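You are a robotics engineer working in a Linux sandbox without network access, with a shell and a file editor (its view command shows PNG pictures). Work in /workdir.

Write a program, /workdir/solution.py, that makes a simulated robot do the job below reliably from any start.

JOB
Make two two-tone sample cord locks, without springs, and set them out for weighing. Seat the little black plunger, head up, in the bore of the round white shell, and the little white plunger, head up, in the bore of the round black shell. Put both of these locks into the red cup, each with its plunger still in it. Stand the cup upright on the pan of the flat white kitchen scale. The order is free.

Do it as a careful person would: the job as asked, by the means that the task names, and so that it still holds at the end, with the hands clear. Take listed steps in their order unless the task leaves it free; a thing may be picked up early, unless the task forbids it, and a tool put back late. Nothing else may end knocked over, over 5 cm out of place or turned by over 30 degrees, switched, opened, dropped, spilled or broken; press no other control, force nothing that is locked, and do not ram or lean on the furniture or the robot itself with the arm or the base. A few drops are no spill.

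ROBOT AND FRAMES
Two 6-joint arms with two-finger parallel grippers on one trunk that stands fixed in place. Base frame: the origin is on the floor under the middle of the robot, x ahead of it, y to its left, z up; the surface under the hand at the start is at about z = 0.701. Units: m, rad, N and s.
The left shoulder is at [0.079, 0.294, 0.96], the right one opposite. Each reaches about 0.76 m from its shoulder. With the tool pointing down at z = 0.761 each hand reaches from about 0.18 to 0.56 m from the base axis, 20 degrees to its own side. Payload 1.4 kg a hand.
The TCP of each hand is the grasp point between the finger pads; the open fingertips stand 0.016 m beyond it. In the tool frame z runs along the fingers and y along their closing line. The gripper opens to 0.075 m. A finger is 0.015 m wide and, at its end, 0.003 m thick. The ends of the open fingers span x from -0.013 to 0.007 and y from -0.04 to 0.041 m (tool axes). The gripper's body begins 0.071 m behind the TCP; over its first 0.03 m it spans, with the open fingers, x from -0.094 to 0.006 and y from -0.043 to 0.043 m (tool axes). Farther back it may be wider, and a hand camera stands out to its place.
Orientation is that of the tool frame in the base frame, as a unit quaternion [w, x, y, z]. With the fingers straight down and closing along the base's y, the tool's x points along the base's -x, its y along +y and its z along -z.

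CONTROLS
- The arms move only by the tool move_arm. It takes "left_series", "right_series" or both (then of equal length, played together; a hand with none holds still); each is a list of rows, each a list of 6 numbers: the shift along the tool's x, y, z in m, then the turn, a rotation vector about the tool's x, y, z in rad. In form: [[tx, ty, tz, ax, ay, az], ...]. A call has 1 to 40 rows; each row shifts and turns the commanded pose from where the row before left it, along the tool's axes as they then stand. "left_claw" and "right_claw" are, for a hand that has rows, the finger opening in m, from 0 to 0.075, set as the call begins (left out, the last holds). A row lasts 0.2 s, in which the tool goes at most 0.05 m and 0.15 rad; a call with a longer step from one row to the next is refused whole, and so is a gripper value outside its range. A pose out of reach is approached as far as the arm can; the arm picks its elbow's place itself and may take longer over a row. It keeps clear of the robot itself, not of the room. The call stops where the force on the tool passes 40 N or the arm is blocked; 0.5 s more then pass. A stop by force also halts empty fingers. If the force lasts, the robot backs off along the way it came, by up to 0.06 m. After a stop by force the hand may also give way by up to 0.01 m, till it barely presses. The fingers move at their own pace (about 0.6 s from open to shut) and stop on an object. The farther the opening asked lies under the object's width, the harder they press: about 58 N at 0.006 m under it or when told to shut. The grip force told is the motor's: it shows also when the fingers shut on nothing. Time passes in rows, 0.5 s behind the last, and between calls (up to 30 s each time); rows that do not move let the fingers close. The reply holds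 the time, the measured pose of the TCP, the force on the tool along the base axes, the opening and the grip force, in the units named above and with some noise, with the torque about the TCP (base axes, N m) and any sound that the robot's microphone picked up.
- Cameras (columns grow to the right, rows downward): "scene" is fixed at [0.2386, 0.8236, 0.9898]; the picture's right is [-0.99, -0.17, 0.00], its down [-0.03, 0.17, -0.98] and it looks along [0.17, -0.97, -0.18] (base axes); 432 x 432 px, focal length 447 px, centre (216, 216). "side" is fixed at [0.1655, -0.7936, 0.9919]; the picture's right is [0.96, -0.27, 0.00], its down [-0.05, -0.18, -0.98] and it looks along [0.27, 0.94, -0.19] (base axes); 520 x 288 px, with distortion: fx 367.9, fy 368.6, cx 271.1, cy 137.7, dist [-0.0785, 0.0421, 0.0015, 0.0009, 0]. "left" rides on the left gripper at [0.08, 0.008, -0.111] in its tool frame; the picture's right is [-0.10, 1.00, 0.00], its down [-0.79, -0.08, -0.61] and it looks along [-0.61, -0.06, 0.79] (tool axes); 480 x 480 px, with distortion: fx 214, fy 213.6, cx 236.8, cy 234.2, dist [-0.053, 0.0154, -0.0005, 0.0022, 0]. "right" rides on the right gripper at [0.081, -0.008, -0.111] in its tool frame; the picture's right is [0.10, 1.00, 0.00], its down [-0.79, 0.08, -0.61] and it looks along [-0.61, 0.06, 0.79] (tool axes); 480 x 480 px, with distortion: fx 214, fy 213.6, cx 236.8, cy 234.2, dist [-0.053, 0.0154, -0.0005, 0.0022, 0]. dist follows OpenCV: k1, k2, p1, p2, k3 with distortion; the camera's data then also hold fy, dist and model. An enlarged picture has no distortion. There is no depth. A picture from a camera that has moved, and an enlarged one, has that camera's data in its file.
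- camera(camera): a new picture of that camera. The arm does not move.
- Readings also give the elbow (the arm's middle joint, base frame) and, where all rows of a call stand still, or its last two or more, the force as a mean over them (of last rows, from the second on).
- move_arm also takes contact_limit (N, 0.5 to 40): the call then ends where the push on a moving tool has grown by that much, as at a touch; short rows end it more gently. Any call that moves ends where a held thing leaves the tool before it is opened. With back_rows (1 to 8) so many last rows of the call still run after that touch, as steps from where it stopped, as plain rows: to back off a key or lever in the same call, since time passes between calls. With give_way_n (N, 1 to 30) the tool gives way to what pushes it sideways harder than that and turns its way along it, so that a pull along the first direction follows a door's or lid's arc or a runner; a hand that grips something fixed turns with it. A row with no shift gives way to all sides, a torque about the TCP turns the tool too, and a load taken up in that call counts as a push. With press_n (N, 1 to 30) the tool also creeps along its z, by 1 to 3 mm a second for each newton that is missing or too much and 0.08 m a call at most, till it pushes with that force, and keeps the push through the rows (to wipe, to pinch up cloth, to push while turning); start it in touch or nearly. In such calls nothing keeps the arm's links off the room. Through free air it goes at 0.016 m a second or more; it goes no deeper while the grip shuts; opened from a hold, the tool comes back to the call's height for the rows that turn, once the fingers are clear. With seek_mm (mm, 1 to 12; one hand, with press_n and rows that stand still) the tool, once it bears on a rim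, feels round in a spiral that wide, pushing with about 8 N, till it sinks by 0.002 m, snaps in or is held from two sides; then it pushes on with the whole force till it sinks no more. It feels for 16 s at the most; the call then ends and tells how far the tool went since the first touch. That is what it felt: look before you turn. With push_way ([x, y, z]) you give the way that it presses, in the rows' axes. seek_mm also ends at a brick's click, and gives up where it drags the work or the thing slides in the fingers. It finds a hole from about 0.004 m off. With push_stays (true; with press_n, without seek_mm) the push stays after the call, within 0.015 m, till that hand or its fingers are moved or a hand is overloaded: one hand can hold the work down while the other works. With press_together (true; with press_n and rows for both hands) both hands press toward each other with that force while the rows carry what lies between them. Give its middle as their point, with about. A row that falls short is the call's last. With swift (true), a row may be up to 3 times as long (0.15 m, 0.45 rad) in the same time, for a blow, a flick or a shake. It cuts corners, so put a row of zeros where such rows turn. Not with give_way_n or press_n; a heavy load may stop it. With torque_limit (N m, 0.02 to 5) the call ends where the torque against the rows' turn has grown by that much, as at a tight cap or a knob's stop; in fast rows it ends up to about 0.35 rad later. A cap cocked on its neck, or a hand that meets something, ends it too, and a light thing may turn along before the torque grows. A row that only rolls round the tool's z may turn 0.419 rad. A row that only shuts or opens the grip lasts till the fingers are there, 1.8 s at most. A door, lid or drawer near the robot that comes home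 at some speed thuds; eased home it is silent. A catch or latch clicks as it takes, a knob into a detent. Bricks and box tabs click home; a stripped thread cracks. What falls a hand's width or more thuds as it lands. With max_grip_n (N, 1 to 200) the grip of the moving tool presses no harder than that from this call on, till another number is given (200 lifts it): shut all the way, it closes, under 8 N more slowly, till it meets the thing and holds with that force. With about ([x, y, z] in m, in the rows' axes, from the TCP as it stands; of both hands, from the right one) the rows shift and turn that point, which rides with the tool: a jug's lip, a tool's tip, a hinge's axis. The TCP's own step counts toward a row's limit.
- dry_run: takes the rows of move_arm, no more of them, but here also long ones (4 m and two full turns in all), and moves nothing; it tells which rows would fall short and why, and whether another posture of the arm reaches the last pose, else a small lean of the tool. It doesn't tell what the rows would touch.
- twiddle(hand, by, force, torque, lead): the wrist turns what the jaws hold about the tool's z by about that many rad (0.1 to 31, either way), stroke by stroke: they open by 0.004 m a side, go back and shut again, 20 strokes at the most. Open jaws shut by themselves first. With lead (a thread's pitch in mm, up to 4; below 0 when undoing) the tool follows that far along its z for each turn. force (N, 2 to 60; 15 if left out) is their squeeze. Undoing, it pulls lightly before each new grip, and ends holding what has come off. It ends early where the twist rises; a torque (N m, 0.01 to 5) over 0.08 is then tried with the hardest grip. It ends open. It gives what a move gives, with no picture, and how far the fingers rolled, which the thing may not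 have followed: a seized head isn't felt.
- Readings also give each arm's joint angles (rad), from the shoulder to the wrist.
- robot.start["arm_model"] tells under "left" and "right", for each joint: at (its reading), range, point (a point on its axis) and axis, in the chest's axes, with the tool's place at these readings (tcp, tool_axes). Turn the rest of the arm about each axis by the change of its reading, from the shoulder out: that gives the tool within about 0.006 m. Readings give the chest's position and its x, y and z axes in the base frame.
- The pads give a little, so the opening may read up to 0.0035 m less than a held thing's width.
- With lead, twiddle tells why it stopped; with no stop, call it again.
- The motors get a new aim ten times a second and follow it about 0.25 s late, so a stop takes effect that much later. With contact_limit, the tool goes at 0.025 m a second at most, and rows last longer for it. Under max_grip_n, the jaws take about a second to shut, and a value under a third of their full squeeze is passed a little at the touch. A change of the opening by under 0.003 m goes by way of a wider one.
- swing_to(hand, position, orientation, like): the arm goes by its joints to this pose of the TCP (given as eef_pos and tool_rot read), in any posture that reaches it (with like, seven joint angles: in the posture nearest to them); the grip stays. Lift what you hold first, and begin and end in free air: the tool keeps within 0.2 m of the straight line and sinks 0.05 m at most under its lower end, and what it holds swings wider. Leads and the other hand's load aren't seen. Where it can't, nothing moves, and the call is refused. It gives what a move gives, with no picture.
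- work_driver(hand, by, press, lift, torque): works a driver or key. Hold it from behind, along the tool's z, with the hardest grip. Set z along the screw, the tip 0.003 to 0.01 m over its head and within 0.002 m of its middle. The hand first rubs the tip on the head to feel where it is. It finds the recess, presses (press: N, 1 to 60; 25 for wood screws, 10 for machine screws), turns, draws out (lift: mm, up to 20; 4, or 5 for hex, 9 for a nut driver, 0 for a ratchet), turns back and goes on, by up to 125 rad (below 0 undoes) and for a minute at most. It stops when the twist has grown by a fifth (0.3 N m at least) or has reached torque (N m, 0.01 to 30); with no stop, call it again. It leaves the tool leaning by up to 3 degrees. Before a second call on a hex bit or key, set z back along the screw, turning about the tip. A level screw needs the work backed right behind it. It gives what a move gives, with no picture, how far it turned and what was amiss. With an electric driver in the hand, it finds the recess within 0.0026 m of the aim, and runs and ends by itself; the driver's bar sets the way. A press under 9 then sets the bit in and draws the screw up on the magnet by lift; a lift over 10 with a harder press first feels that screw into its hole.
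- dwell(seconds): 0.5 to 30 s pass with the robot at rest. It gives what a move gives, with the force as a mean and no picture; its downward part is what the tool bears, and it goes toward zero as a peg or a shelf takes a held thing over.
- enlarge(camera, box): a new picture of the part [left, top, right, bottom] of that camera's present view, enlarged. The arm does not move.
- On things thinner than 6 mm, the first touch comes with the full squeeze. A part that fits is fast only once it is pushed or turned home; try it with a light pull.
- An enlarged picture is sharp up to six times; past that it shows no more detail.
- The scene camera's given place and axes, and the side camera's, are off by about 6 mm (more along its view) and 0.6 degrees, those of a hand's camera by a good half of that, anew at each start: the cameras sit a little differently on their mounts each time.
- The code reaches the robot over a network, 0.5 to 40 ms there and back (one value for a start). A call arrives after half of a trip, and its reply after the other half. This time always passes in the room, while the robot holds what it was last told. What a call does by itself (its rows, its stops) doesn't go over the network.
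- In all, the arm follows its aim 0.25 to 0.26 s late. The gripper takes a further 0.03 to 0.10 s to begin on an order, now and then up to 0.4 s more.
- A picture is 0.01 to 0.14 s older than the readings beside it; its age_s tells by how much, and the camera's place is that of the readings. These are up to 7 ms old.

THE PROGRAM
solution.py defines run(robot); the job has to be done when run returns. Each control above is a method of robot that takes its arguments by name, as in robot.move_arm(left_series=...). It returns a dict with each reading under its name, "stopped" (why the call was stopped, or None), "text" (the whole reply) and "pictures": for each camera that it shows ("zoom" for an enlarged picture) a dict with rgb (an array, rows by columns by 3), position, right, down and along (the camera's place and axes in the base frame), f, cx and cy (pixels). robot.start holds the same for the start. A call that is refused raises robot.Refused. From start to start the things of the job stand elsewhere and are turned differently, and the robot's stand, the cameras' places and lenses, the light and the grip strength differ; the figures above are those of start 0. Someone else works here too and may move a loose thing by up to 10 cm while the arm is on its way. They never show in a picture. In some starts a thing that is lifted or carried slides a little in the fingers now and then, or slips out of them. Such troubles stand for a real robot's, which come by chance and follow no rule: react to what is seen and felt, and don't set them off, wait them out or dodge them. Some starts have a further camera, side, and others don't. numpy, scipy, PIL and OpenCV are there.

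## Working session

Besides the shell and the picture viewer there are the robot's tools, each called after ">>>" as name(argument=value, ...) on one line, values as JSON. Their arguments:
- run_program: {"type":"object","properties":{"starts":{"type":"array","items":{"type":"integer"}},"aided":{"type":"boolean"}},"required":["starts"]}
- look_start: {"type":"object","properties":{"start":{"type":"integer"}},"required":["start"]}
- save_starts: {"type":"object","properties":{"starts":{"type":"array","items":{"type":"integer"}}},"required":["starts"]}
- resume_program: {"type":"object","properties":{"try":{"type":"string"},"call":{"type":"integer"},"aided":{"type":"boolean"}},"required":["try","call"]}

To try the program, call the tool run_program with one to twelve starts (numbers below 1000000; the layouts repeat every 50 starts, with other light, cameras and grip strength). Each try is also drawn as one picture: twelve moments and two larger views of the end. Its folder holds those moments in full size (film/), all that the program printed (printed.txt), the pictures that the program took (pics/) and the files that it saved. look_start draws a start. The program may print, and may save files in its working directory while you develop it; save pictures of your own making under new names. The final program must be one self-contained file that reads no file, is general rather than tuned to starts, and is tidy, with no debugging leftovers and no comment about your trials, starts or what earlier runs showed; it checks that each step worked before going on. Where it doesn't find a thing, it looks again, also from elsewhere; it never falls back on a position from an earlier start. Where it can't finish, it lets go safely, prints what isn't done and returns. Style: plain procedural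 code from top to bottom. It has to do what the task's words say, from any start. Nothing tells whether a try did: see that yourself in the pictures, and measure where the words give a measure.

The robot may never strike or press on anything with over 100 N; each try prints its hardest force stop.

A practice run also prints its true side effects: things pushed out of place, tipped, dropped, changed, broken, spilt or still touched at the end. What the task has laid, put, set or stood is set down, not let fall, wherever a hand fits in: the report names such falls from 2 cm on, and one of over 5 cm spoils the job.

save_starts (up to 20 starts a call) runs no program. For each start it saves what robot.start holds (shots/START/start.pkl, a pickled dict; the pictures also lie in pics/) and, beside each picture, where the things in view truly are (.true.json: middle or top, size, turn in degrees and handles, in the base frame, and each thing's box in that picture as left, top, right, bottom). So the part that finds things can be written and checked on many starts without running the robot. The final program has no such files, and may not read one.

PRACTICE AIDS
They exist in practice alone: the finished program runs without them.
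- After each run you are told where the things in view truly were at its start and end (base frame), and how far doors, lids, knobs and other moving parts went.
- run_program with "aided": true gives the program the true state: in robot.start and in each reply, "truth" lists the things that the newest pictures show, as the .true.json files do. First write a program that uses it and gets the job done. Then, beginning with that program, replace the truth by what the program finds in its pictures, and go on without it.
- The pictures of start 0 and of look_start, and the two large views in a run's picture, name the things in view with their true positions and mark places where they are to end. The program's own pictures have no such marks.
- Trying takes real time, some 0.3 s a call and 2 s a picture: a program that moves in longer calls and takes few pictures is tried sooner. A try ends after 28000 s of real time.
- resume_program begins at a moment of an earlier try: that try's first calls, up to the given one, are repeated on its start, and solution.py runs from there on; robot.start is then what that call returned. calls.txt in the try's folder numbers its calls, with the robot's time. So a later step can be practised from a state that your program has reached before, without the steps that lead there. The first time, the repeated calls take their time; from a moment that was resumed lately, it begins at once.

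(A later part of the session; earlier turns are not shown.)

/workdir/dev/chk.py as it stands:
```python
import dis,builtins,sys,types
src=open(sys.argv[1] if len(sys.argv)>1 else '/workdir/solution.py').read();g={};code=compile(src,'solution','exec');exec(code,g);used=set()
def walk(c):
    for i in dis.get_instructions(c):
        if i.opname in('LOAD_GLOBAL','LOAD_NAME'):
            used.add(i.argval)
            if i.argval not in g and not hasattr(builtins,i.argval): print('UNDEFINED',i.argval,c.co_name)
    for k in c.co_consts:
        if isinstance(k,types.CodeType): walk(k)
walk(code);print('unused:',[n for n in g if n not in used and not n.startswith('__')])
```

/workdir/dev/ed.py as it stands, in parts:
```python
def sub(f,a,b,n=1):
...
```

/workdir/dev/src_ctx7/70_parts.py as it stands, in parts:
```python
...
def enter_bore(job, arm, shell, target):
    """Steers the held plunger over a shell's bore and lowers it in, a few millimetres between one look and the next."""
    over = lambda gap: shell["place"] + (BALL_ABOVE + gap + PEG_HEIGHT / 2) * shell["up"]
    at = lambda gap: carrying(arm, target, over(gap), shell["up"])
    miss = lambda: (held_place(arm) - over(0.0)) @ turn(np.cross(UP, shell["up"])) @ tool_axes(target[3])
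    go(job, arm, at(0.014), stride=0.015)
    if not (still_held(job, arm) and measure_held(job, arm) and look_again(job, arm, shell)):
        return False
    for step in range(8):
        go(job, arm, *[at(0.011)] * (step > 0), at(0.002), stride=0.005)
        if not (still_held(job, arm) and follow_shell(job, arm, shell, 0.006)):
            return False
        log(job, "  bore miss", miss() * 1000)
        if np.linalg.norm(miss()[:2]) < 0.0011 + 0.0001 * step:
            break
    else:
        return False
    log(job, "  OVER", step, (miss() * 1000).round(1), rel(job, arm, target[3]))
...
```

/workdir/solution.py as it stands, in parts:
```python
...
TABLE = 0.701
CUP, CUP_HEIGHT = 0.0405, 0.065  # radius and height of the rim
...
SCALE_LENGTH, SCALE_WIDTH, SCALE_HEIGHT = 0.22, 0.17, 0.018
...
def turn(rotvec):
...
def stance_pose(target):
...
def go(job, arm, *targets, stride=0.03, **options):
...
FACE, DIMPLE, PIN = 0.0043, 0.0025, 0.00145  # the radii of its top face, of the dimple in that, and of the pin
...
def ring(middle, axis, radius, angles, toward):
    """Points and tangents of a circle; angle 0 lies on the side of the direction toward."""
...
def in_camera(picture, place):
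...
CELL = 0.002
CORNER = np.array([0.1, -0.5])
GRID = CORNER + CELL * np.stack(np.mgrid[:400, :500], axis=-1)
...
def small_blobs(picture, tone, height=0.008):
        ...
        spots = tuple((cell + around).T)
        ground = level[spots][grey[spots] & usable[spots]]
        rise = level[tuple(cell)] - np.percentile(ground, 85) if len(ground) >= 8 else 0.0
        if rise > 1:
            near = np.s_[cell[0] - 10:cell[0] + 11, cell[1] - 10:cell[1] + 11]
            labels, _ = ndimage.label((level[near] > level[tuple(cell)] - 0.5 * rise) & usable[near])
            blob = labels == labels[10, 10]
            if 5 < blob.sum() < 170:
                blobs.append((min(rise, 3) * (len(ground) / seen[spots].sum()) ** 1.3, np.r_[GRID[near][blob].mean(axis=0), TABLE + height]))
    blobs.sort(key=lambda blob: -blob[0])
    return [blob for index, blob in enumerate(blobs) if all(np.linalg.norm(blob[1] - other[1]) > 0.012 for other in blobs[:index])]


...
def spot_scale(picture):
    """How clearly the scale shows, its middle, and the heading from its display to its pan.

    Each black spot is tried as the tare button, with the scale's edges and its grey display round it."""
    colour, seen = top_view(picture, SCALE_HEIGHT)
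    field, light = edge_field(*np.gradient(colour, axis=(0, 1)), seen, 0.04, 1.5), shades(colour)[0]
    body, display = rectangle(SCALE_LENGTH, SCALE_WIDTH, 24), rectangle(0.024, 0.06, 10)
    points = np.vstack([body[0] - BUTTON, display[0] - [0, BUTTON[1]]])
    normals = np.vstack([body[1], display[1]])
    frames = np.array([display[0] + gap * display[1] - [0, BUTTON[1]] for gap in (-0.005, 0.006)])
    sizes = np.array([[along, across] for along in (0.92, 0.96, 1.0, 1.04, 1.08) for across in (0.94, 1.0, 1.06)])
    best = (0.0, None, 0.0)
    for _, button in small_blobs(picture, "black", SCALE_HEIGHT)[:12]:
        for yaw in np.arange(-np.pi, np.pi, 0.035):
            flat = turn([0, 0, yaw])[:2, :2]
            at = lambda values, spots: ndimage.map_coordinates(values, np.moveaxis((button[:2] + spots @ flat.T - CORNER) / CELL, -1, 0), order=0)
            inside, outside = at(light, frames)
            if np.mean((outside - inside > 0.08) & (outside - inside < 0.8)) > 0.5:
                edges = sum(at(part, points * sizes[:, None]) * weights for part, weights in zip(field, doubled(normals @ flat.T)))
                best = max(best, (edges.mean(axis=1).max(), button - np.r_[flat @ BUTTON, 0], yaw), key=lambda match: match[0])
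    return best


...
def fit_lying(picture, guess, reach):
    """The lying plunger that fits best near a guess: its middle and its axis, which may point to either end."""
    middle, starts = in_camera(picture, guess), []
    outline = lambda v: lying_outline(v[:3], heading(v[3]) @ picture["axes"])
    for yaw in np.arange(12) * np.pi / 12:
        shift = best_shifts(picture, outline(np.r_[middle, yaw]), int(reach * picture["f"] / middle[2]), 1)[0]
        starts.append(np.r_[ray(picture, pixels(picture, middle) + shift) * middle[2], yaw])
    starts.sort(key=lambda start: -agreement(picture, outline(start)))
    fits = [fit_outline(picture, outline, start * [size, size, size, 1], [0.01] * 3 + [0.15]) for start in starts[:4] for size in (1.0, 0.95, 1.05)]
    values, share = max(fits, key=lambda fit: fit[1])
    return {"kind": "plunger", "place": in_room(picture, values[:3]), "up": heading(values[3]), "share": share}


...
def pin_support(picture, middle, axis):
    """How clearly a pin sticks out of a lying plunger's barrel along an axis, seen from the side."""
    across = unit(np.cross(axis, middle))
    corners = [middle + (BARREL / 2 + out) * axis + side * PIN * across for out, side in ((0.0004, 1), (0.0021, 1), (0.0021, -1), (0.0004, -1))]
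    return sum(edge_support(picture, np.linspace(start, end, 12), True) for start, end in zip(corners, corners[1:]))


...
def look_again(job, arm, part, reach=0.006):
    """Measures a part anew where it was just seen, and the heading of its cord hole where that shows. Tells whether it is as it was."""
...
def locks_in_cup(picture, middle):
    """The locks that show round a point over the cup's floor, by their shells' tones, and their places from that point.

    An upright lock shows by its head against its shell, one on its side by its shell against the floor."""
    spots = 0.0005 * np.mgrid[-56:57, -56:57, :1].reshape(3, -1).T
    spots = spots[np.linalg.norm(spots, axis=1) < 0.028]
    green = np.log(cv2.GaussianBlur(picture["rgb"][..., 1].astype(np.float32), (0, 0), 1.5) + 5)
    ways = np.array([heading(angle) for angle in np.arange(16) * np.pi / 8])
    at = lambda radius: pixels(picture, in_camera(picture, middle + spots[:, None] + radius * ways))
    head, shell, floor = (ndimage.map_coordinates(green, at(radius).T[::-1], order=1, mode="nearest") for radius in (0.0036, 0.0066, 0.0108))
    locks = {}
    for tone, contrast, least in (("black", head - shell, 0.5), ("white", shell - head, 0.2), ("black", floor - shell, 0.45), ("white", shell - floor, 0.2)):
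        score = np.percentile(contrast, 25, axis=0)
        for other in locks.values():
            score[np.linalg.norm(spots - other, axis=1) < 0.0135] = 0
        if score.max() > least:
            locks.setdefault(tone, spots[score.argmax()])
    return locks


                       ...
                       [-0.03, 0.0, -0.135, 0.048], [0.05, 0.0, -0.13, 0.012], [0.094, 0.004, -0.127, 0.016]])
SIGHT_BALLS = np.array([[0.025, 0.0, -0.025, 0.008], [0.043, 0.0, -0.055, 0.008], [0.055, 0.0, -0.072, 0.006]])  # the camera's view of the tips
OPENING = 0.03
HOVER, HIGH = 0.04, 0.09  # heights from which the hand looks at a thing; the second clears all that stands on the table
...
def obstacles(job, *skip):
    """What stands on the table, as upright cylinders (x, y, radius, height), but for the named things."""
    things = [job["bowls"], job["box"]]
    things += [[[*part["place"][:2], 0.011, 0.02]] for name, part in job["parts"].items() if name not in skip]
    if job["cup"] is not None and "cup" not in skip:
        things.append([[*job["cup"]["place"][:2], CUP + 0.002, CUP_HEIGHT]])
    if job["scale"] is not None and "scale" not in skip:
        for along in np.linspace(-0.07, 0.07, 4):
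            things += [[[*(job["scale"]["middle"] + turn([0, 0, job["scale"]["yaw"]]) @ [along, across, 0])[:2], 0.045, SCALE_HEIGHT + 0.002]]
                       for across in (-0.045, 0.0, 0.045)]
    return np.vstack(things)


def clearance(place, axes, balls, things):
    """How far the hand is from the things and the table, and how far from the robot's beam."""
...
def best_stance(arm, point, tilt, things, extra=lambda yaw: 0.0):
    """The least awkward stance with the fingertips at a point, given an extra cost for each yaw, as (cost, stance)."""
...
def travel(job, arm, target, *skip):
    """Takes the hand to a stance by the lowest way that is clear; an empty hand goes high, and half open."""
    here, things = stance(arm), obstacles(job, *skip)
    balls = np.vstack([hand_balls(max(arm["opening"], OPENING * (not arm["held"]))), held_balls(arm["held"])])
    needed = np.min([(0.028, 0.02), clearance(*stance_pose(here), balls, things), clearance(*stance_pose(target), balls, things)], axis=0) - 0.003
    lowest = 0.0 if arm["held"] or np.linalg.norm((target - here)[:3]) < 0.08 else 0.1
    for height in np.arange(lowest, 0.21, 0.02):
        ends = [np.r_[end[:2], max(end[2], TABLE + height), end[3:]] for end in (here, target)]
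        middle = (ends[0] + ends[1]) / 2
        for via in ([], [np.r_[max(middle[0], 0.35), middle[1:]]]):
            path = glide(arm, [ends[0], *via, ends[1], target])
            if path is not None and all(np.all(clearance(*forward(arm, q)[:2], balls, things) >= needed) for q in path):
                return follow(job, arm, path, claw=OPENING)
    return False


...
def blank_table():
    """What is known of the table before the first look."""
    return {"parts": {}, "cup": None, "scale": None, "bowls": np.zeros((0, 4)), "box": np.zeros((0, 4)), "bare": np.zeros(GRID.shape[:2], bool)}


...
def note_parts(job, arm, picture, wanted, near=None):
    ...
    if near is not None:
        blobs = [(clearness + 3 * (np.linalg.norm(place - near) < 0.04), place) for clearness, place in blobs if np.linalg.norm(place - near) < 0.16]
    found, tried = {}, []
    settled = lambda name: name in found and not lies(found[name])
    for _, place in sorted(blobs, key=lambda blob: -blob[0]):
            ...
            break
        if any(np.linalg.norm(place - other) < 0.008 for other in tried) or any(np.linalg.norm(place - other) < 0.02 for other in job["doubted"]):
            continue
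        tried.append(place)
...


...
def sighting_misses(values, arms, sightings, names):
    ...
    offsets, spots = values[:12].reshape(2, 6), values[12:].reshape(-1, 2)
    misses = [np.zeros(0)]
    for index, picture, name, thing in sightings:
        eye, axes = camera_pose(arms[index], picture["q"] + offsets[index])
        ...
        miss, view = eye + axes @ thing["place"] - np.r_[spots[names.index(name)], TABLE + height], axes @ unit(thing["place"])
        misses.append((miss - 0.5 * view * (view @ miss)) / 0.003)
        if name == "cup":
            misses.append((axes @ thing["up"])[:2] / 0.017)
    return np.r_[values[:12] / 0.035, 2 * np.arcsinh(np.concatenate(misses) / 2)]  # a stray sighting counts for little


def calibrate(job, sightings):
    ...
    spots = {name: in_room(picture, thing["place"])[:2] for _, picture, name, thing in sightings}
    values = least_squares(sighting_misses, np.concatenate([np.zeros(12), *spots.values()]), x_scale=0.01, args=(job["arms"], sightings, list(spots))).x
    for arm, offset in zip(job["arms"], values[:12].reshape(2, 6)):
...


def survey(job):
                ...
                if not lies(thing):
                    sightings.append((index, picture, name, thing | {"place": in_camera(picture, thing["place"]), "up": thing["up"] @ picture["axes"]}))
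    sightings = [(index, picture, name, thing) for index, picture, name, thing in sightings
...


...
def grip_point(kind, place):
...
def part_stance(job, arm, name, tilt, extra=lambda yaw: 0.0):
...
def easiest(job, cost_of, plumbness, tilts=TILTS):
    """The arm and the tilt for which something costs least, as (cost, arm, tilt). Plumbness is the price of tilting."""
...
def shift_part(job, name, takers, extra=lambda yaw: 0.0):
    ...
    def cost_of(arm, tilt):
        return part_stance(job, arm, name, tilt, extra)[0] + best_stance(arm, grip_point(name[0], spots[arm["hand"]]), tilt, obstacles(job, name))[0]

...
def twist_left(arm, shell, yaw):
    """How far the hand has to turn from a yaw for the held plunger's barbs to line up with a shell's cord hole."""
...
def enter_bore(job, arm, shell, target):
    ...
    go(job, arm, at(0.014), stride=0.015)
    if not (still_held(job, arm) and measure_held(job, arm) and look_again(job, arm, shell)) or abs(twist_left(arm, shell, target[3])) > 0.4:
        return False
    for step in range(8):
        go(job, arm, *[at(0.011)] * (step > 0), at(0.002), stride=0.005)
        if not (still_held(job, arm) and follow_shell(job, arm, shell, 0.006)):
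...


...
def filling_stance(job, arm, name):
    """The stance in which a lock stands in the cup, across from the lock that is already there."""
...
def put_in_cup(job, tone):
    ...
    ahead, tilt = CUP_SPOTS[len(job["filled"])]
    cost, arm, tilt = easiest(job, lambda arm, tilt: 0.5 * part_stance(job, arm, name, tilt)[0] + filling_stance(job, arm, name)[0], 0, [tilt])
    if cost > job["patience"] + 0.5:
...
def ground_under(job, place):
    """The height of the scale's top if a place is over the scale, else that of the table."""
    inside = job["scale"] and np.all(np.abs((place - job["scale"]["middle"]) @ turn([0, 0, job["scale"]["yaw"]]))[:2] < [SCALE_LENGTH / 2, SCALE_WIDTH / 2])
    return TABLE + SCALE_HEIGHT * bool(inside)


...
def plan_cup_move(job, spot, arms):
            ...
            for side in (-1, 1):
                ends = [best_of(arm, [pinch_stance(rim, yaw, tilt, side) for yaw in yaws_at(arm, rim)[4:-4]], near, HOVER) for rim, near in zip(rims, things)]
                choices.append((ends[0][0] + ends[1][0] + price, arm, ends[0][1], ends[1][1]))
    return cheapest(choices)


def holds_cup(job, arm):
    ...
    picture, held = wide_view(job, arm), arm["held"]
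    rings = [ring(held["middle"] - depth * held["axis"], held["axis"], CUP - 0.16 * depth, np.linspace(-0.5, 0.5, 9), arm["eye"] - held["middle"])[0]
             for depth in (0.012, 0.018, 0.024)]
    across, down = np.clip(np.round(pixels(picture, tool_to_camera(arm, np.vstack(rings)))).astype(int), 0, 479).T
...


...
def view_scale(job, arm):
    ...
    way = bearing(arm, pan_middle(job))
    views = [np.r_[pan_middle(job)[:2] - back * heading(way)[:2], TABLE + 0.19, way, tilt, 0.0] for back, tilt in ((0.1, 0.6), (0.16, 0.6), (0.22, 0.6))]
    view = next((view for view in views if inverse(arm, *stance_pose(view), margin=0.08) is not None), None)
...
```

```bash
cd /workdir; cp -r dev/src dev/src_ctx12; python3 - <<'E'
exec(open('dev/ed.py').read())
sub('50_scene','''                blobs.append((min(rise, 3) * (len(ground) / seen[spots].sum()) ** 1.3, np.r_[GRID[near][blob].mean(axis=0), TABLE + height]))''',
'''                clearness = min(rise, 3) * (len(ground) / seen[spots].sum()) ** 1.3
                blobs.append((clearness, np.r_[GRID[near][blob].mean(axis=0), TABLE + height]))''')
sub('50_scene','''            at = lambda values, spots: ndimage.map_coordinates(values, np.moveaxis((button[:2] + spots @ flat.T - CORNER) / CELL, -1, 0), order=0)''',
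'''            cells = lambda spots: np.moveaxis((button[:2] + spots @ flat.T - CORNER) / CELL, -1, 0)
            at = lambda values, spots: ndimage.map_coordinates(values, cells(spots), order=0)''')
sub('55_measure','''[0.01] * 3 + [0.15]) for start in starts[:4]''','''[0.01] * 3 + [0.15])
            for start in starts[:4]''')
sub('55_measure','''side * PIN * across for out, side''','''side * PIN * across
               for out, side''')
sub('55_measure','''order=1, mode="nearest") for radius''','''order=1, mode="nearest")
                          for radius''')
sub('55_measure','''("white", shell - head, 0.2), ("black"''','''("white", shell - head, 0.2),
                                  ("black"''')
sub('60_plan','''SIGHT_BALLS = np.array([[0.025, 0.0, -0.025, 0.008], [0.043, 0.0, -0.055, 0.008], [0.055, 0.0, -0.072, 0.006]])  # the camera's view of the tips''',
'''# The camera's view of the fingertips, which has to stay free.
SIGHT_BALLS = np.array([[0.025, 0.0, -0.025, 0.008], [0.043, 0.0, -0.055, 0.008], [0.055, 0.0, -0.072, 0.006]])''')
sub('60_plan','''        for along in np.linspace(-0.07, 0.07, 4):
            things += [[[*(job["scale"]["middle"] + turn([0, 0, job["scale"]["yaw"]]) @ [along, across, 0])[:2], 0.045, SCALE_HEIGHT + 0.002]]
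                       for across in (-0.045, 0.0, 0.045)]''','''        middle, axes = job["scale"]["middle"], turn([0, 0, job["scale"]["yaw"]])
        things += [[[*(middle + axes @ [along, across, 0])[:2], 0.045, SCALE_HEIGHT + 0.002]]
                   for along in np.linspace(-0.07, 0.07, 4) for across in (-0.045, 0.0, 0.045)]''')
sub('60_plan','''(0.028, 0.02), clearance(*stance_pose(here), balls, things), clearance(*stance_pose(target), balls, things)], axis=0)''',
'''(0.028, 0.02)] + [clearance(*stance_pose(end), balls, things) for end in (here, target)], axis=0)''')
sub('65_search','''"scale": None, "bowls": np.zeros((0, 4)), "box"''','''"scale": None,
            "bowls": np.zeros((0, 4)), "box"''')
sub('65_search','''< 0.04), place) for clearness''','''< 0.04), place)
                 for clearness''')
sub('65_search','''        if any(np.linalg.norm(place - other) < 0.008 for other in tried) or any(np.linalg.norm(place - other) < 0.02 for other in job["doubted"]):''',
'''        within = lambda reach, others: any(np.linalg.norm(place - other) < reach for other in others)
        if within(0.008, tried) or within(0.02, job["doubted"]):''')
sub('65_search','''    values = least_squares(sighting_misses, np.concatenate([np.zeros(12), *spots.values()]), x_scale''','''    start = np.concatenate([np.zeros(12), *spots.values()])
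    values = least_squares(sighting_misses, start, x_scale''')
sub('65_search','''                    sightings.append((index, picture, name, thing | {"place": in_camera(picture, thing["place"]), "up": thing["up"] @ picture["axes"]}))''',
'''                    as_seen = {"place": in_camera(picture, thing["place"]), "up": thing["up"] @ picture["axes"]}
                    sightings.append((index, picture, name, thing | as_seen))''')
sub('70_parts','''        return part_stance(job, arm, name, tilt, extra)[0] + best_stance(arm, grip_point(name[0], spots[arm["hand"]]), tilt, obstacles(job, name))[0]''',
'''        there = best_stance(arm, grip_point(name[0], spots[arm["hand"]]), tilt, obstacles(job, name))[0]
        return part_stance(job, arm, name, tilt, extra)[0] + there''')
sub('70_parts','''look_again(job, arm, shell)) or abs(twist_left(arm, shell, target[3])) > 0.4:
        return False''','''look_again(job, arm, shell)):
        return False
    if abs(twist_left(arm, shell, target[3])) > 0.4:
        return False''')
sub('75_cup','''    cost, arm, tilt = easiest(job, lambda arm, tilt: 0.5 * part_stance(job, arm, name, tilt)[0] + filling_stance(job, arm, name)[0], 0, [tilt])''',
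'''    cost_of = lambda arm, tilt: 0.5 * part_stance(job, arm, name, tilt)[0] + filling_stance(job, arm, name)[0]
    cost, arm, tilt = easiest(job, cost_of, 0, [tilt])''')
sub('75_cup','''    inside = job["scale"] and np.all(np.abs((place - job["scale"]["middle"]) @ turn([0, 0, job["scale"]["yaw"]]))[:2] < [SCALE_LENGTH / 2, SCALE_WIDTH / 2])
    return TABLE + SCALE_HEIGHT * bool(inside)''','''    if job["scale"] is None:
        return TABLE
    along, across, _ = (place - job["scale"]["middle"]) @ turn([0, 0, job["scale"]["yaw"]])
    return TABLE + SCALE_HEIGHT * (abs(along) < SCALE_LENGTH / 2 and abs(across) < SCALE_WIDTH / 2)''')
sub('75_cup','''near, HOVER) for rim, near''','''near, HOVER)
                        for rim, near''')
sub('75_cup','''    rings = [ring(held["middle"] - depth * held["axis"], held["axis"], CUP - 0.16 * depth, np.linspace(-0.5, 0.5, 9), arm["eye"] - held["middle"])[0]
             for depth''','''    arc, toward = np.linspace(-0.5, 0.5, 9), arm["eye"] - held["middle"]
    rings = [ring(held["middle"] - depth * held["axis"], held["axis"], CUP - 0.16 * depth, arc, toward)[0]
             for depth''')
sub('75_cup','''way, tilt, 0.0] for back, tilt in ((0.1, 0.6), (0.16, 0.6), (0.22, 0.6))]''','''way, 0.6, 0.0] for back in (0.1, 0.16, 0.22)]''')
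sub('65_search','''    misses = [np.zeros(0)]
''','''    misses = []
''')
sub('65_search','np.arcsinh(np.concatenate(misses) / 2)','np.arcsinh(np.array(misses) / 2)')
sub('65_search','misses.append((miss - 0.5','misses.extend((miss - 0.5')
sub('65_search','misses.append((axes @','misses.extend((axes @')
sub('70_parts','''    for step in range(8):
        go(job, arm, *[at(0.011)]''','''    for step in range(8):
        go(job, arm, *[at(0.011)]''')
E
python3 dev/strip.py; python3 dev/chk.py; awk 'length>140 {print NR": "$0}' solution.py; python3 - <<'E'
import sys,pickle,glob
g={};exec(open('/workdir/solution.py').read(),g)
import numpy as np
job=g['blank_table']();print(g['ground_under'](job,np.zeros(3)))
job['scale']=dict(middle=np.array([.6,.1,.719]),yaw=0.3);print(g['ground_under'](job,np.array([.6,.1,.8])),g['ground_under'](job,np.array([.3,.1,.8])),g['obstacles'](job).shape)
print(g['sighting_misses'](np.zeros(12),[],[],[]).shape)
E
```

```text
2017 lines; longest 140
unused: ['run']
0.701
0.719 0.701 (12, 4)
(12,)
```

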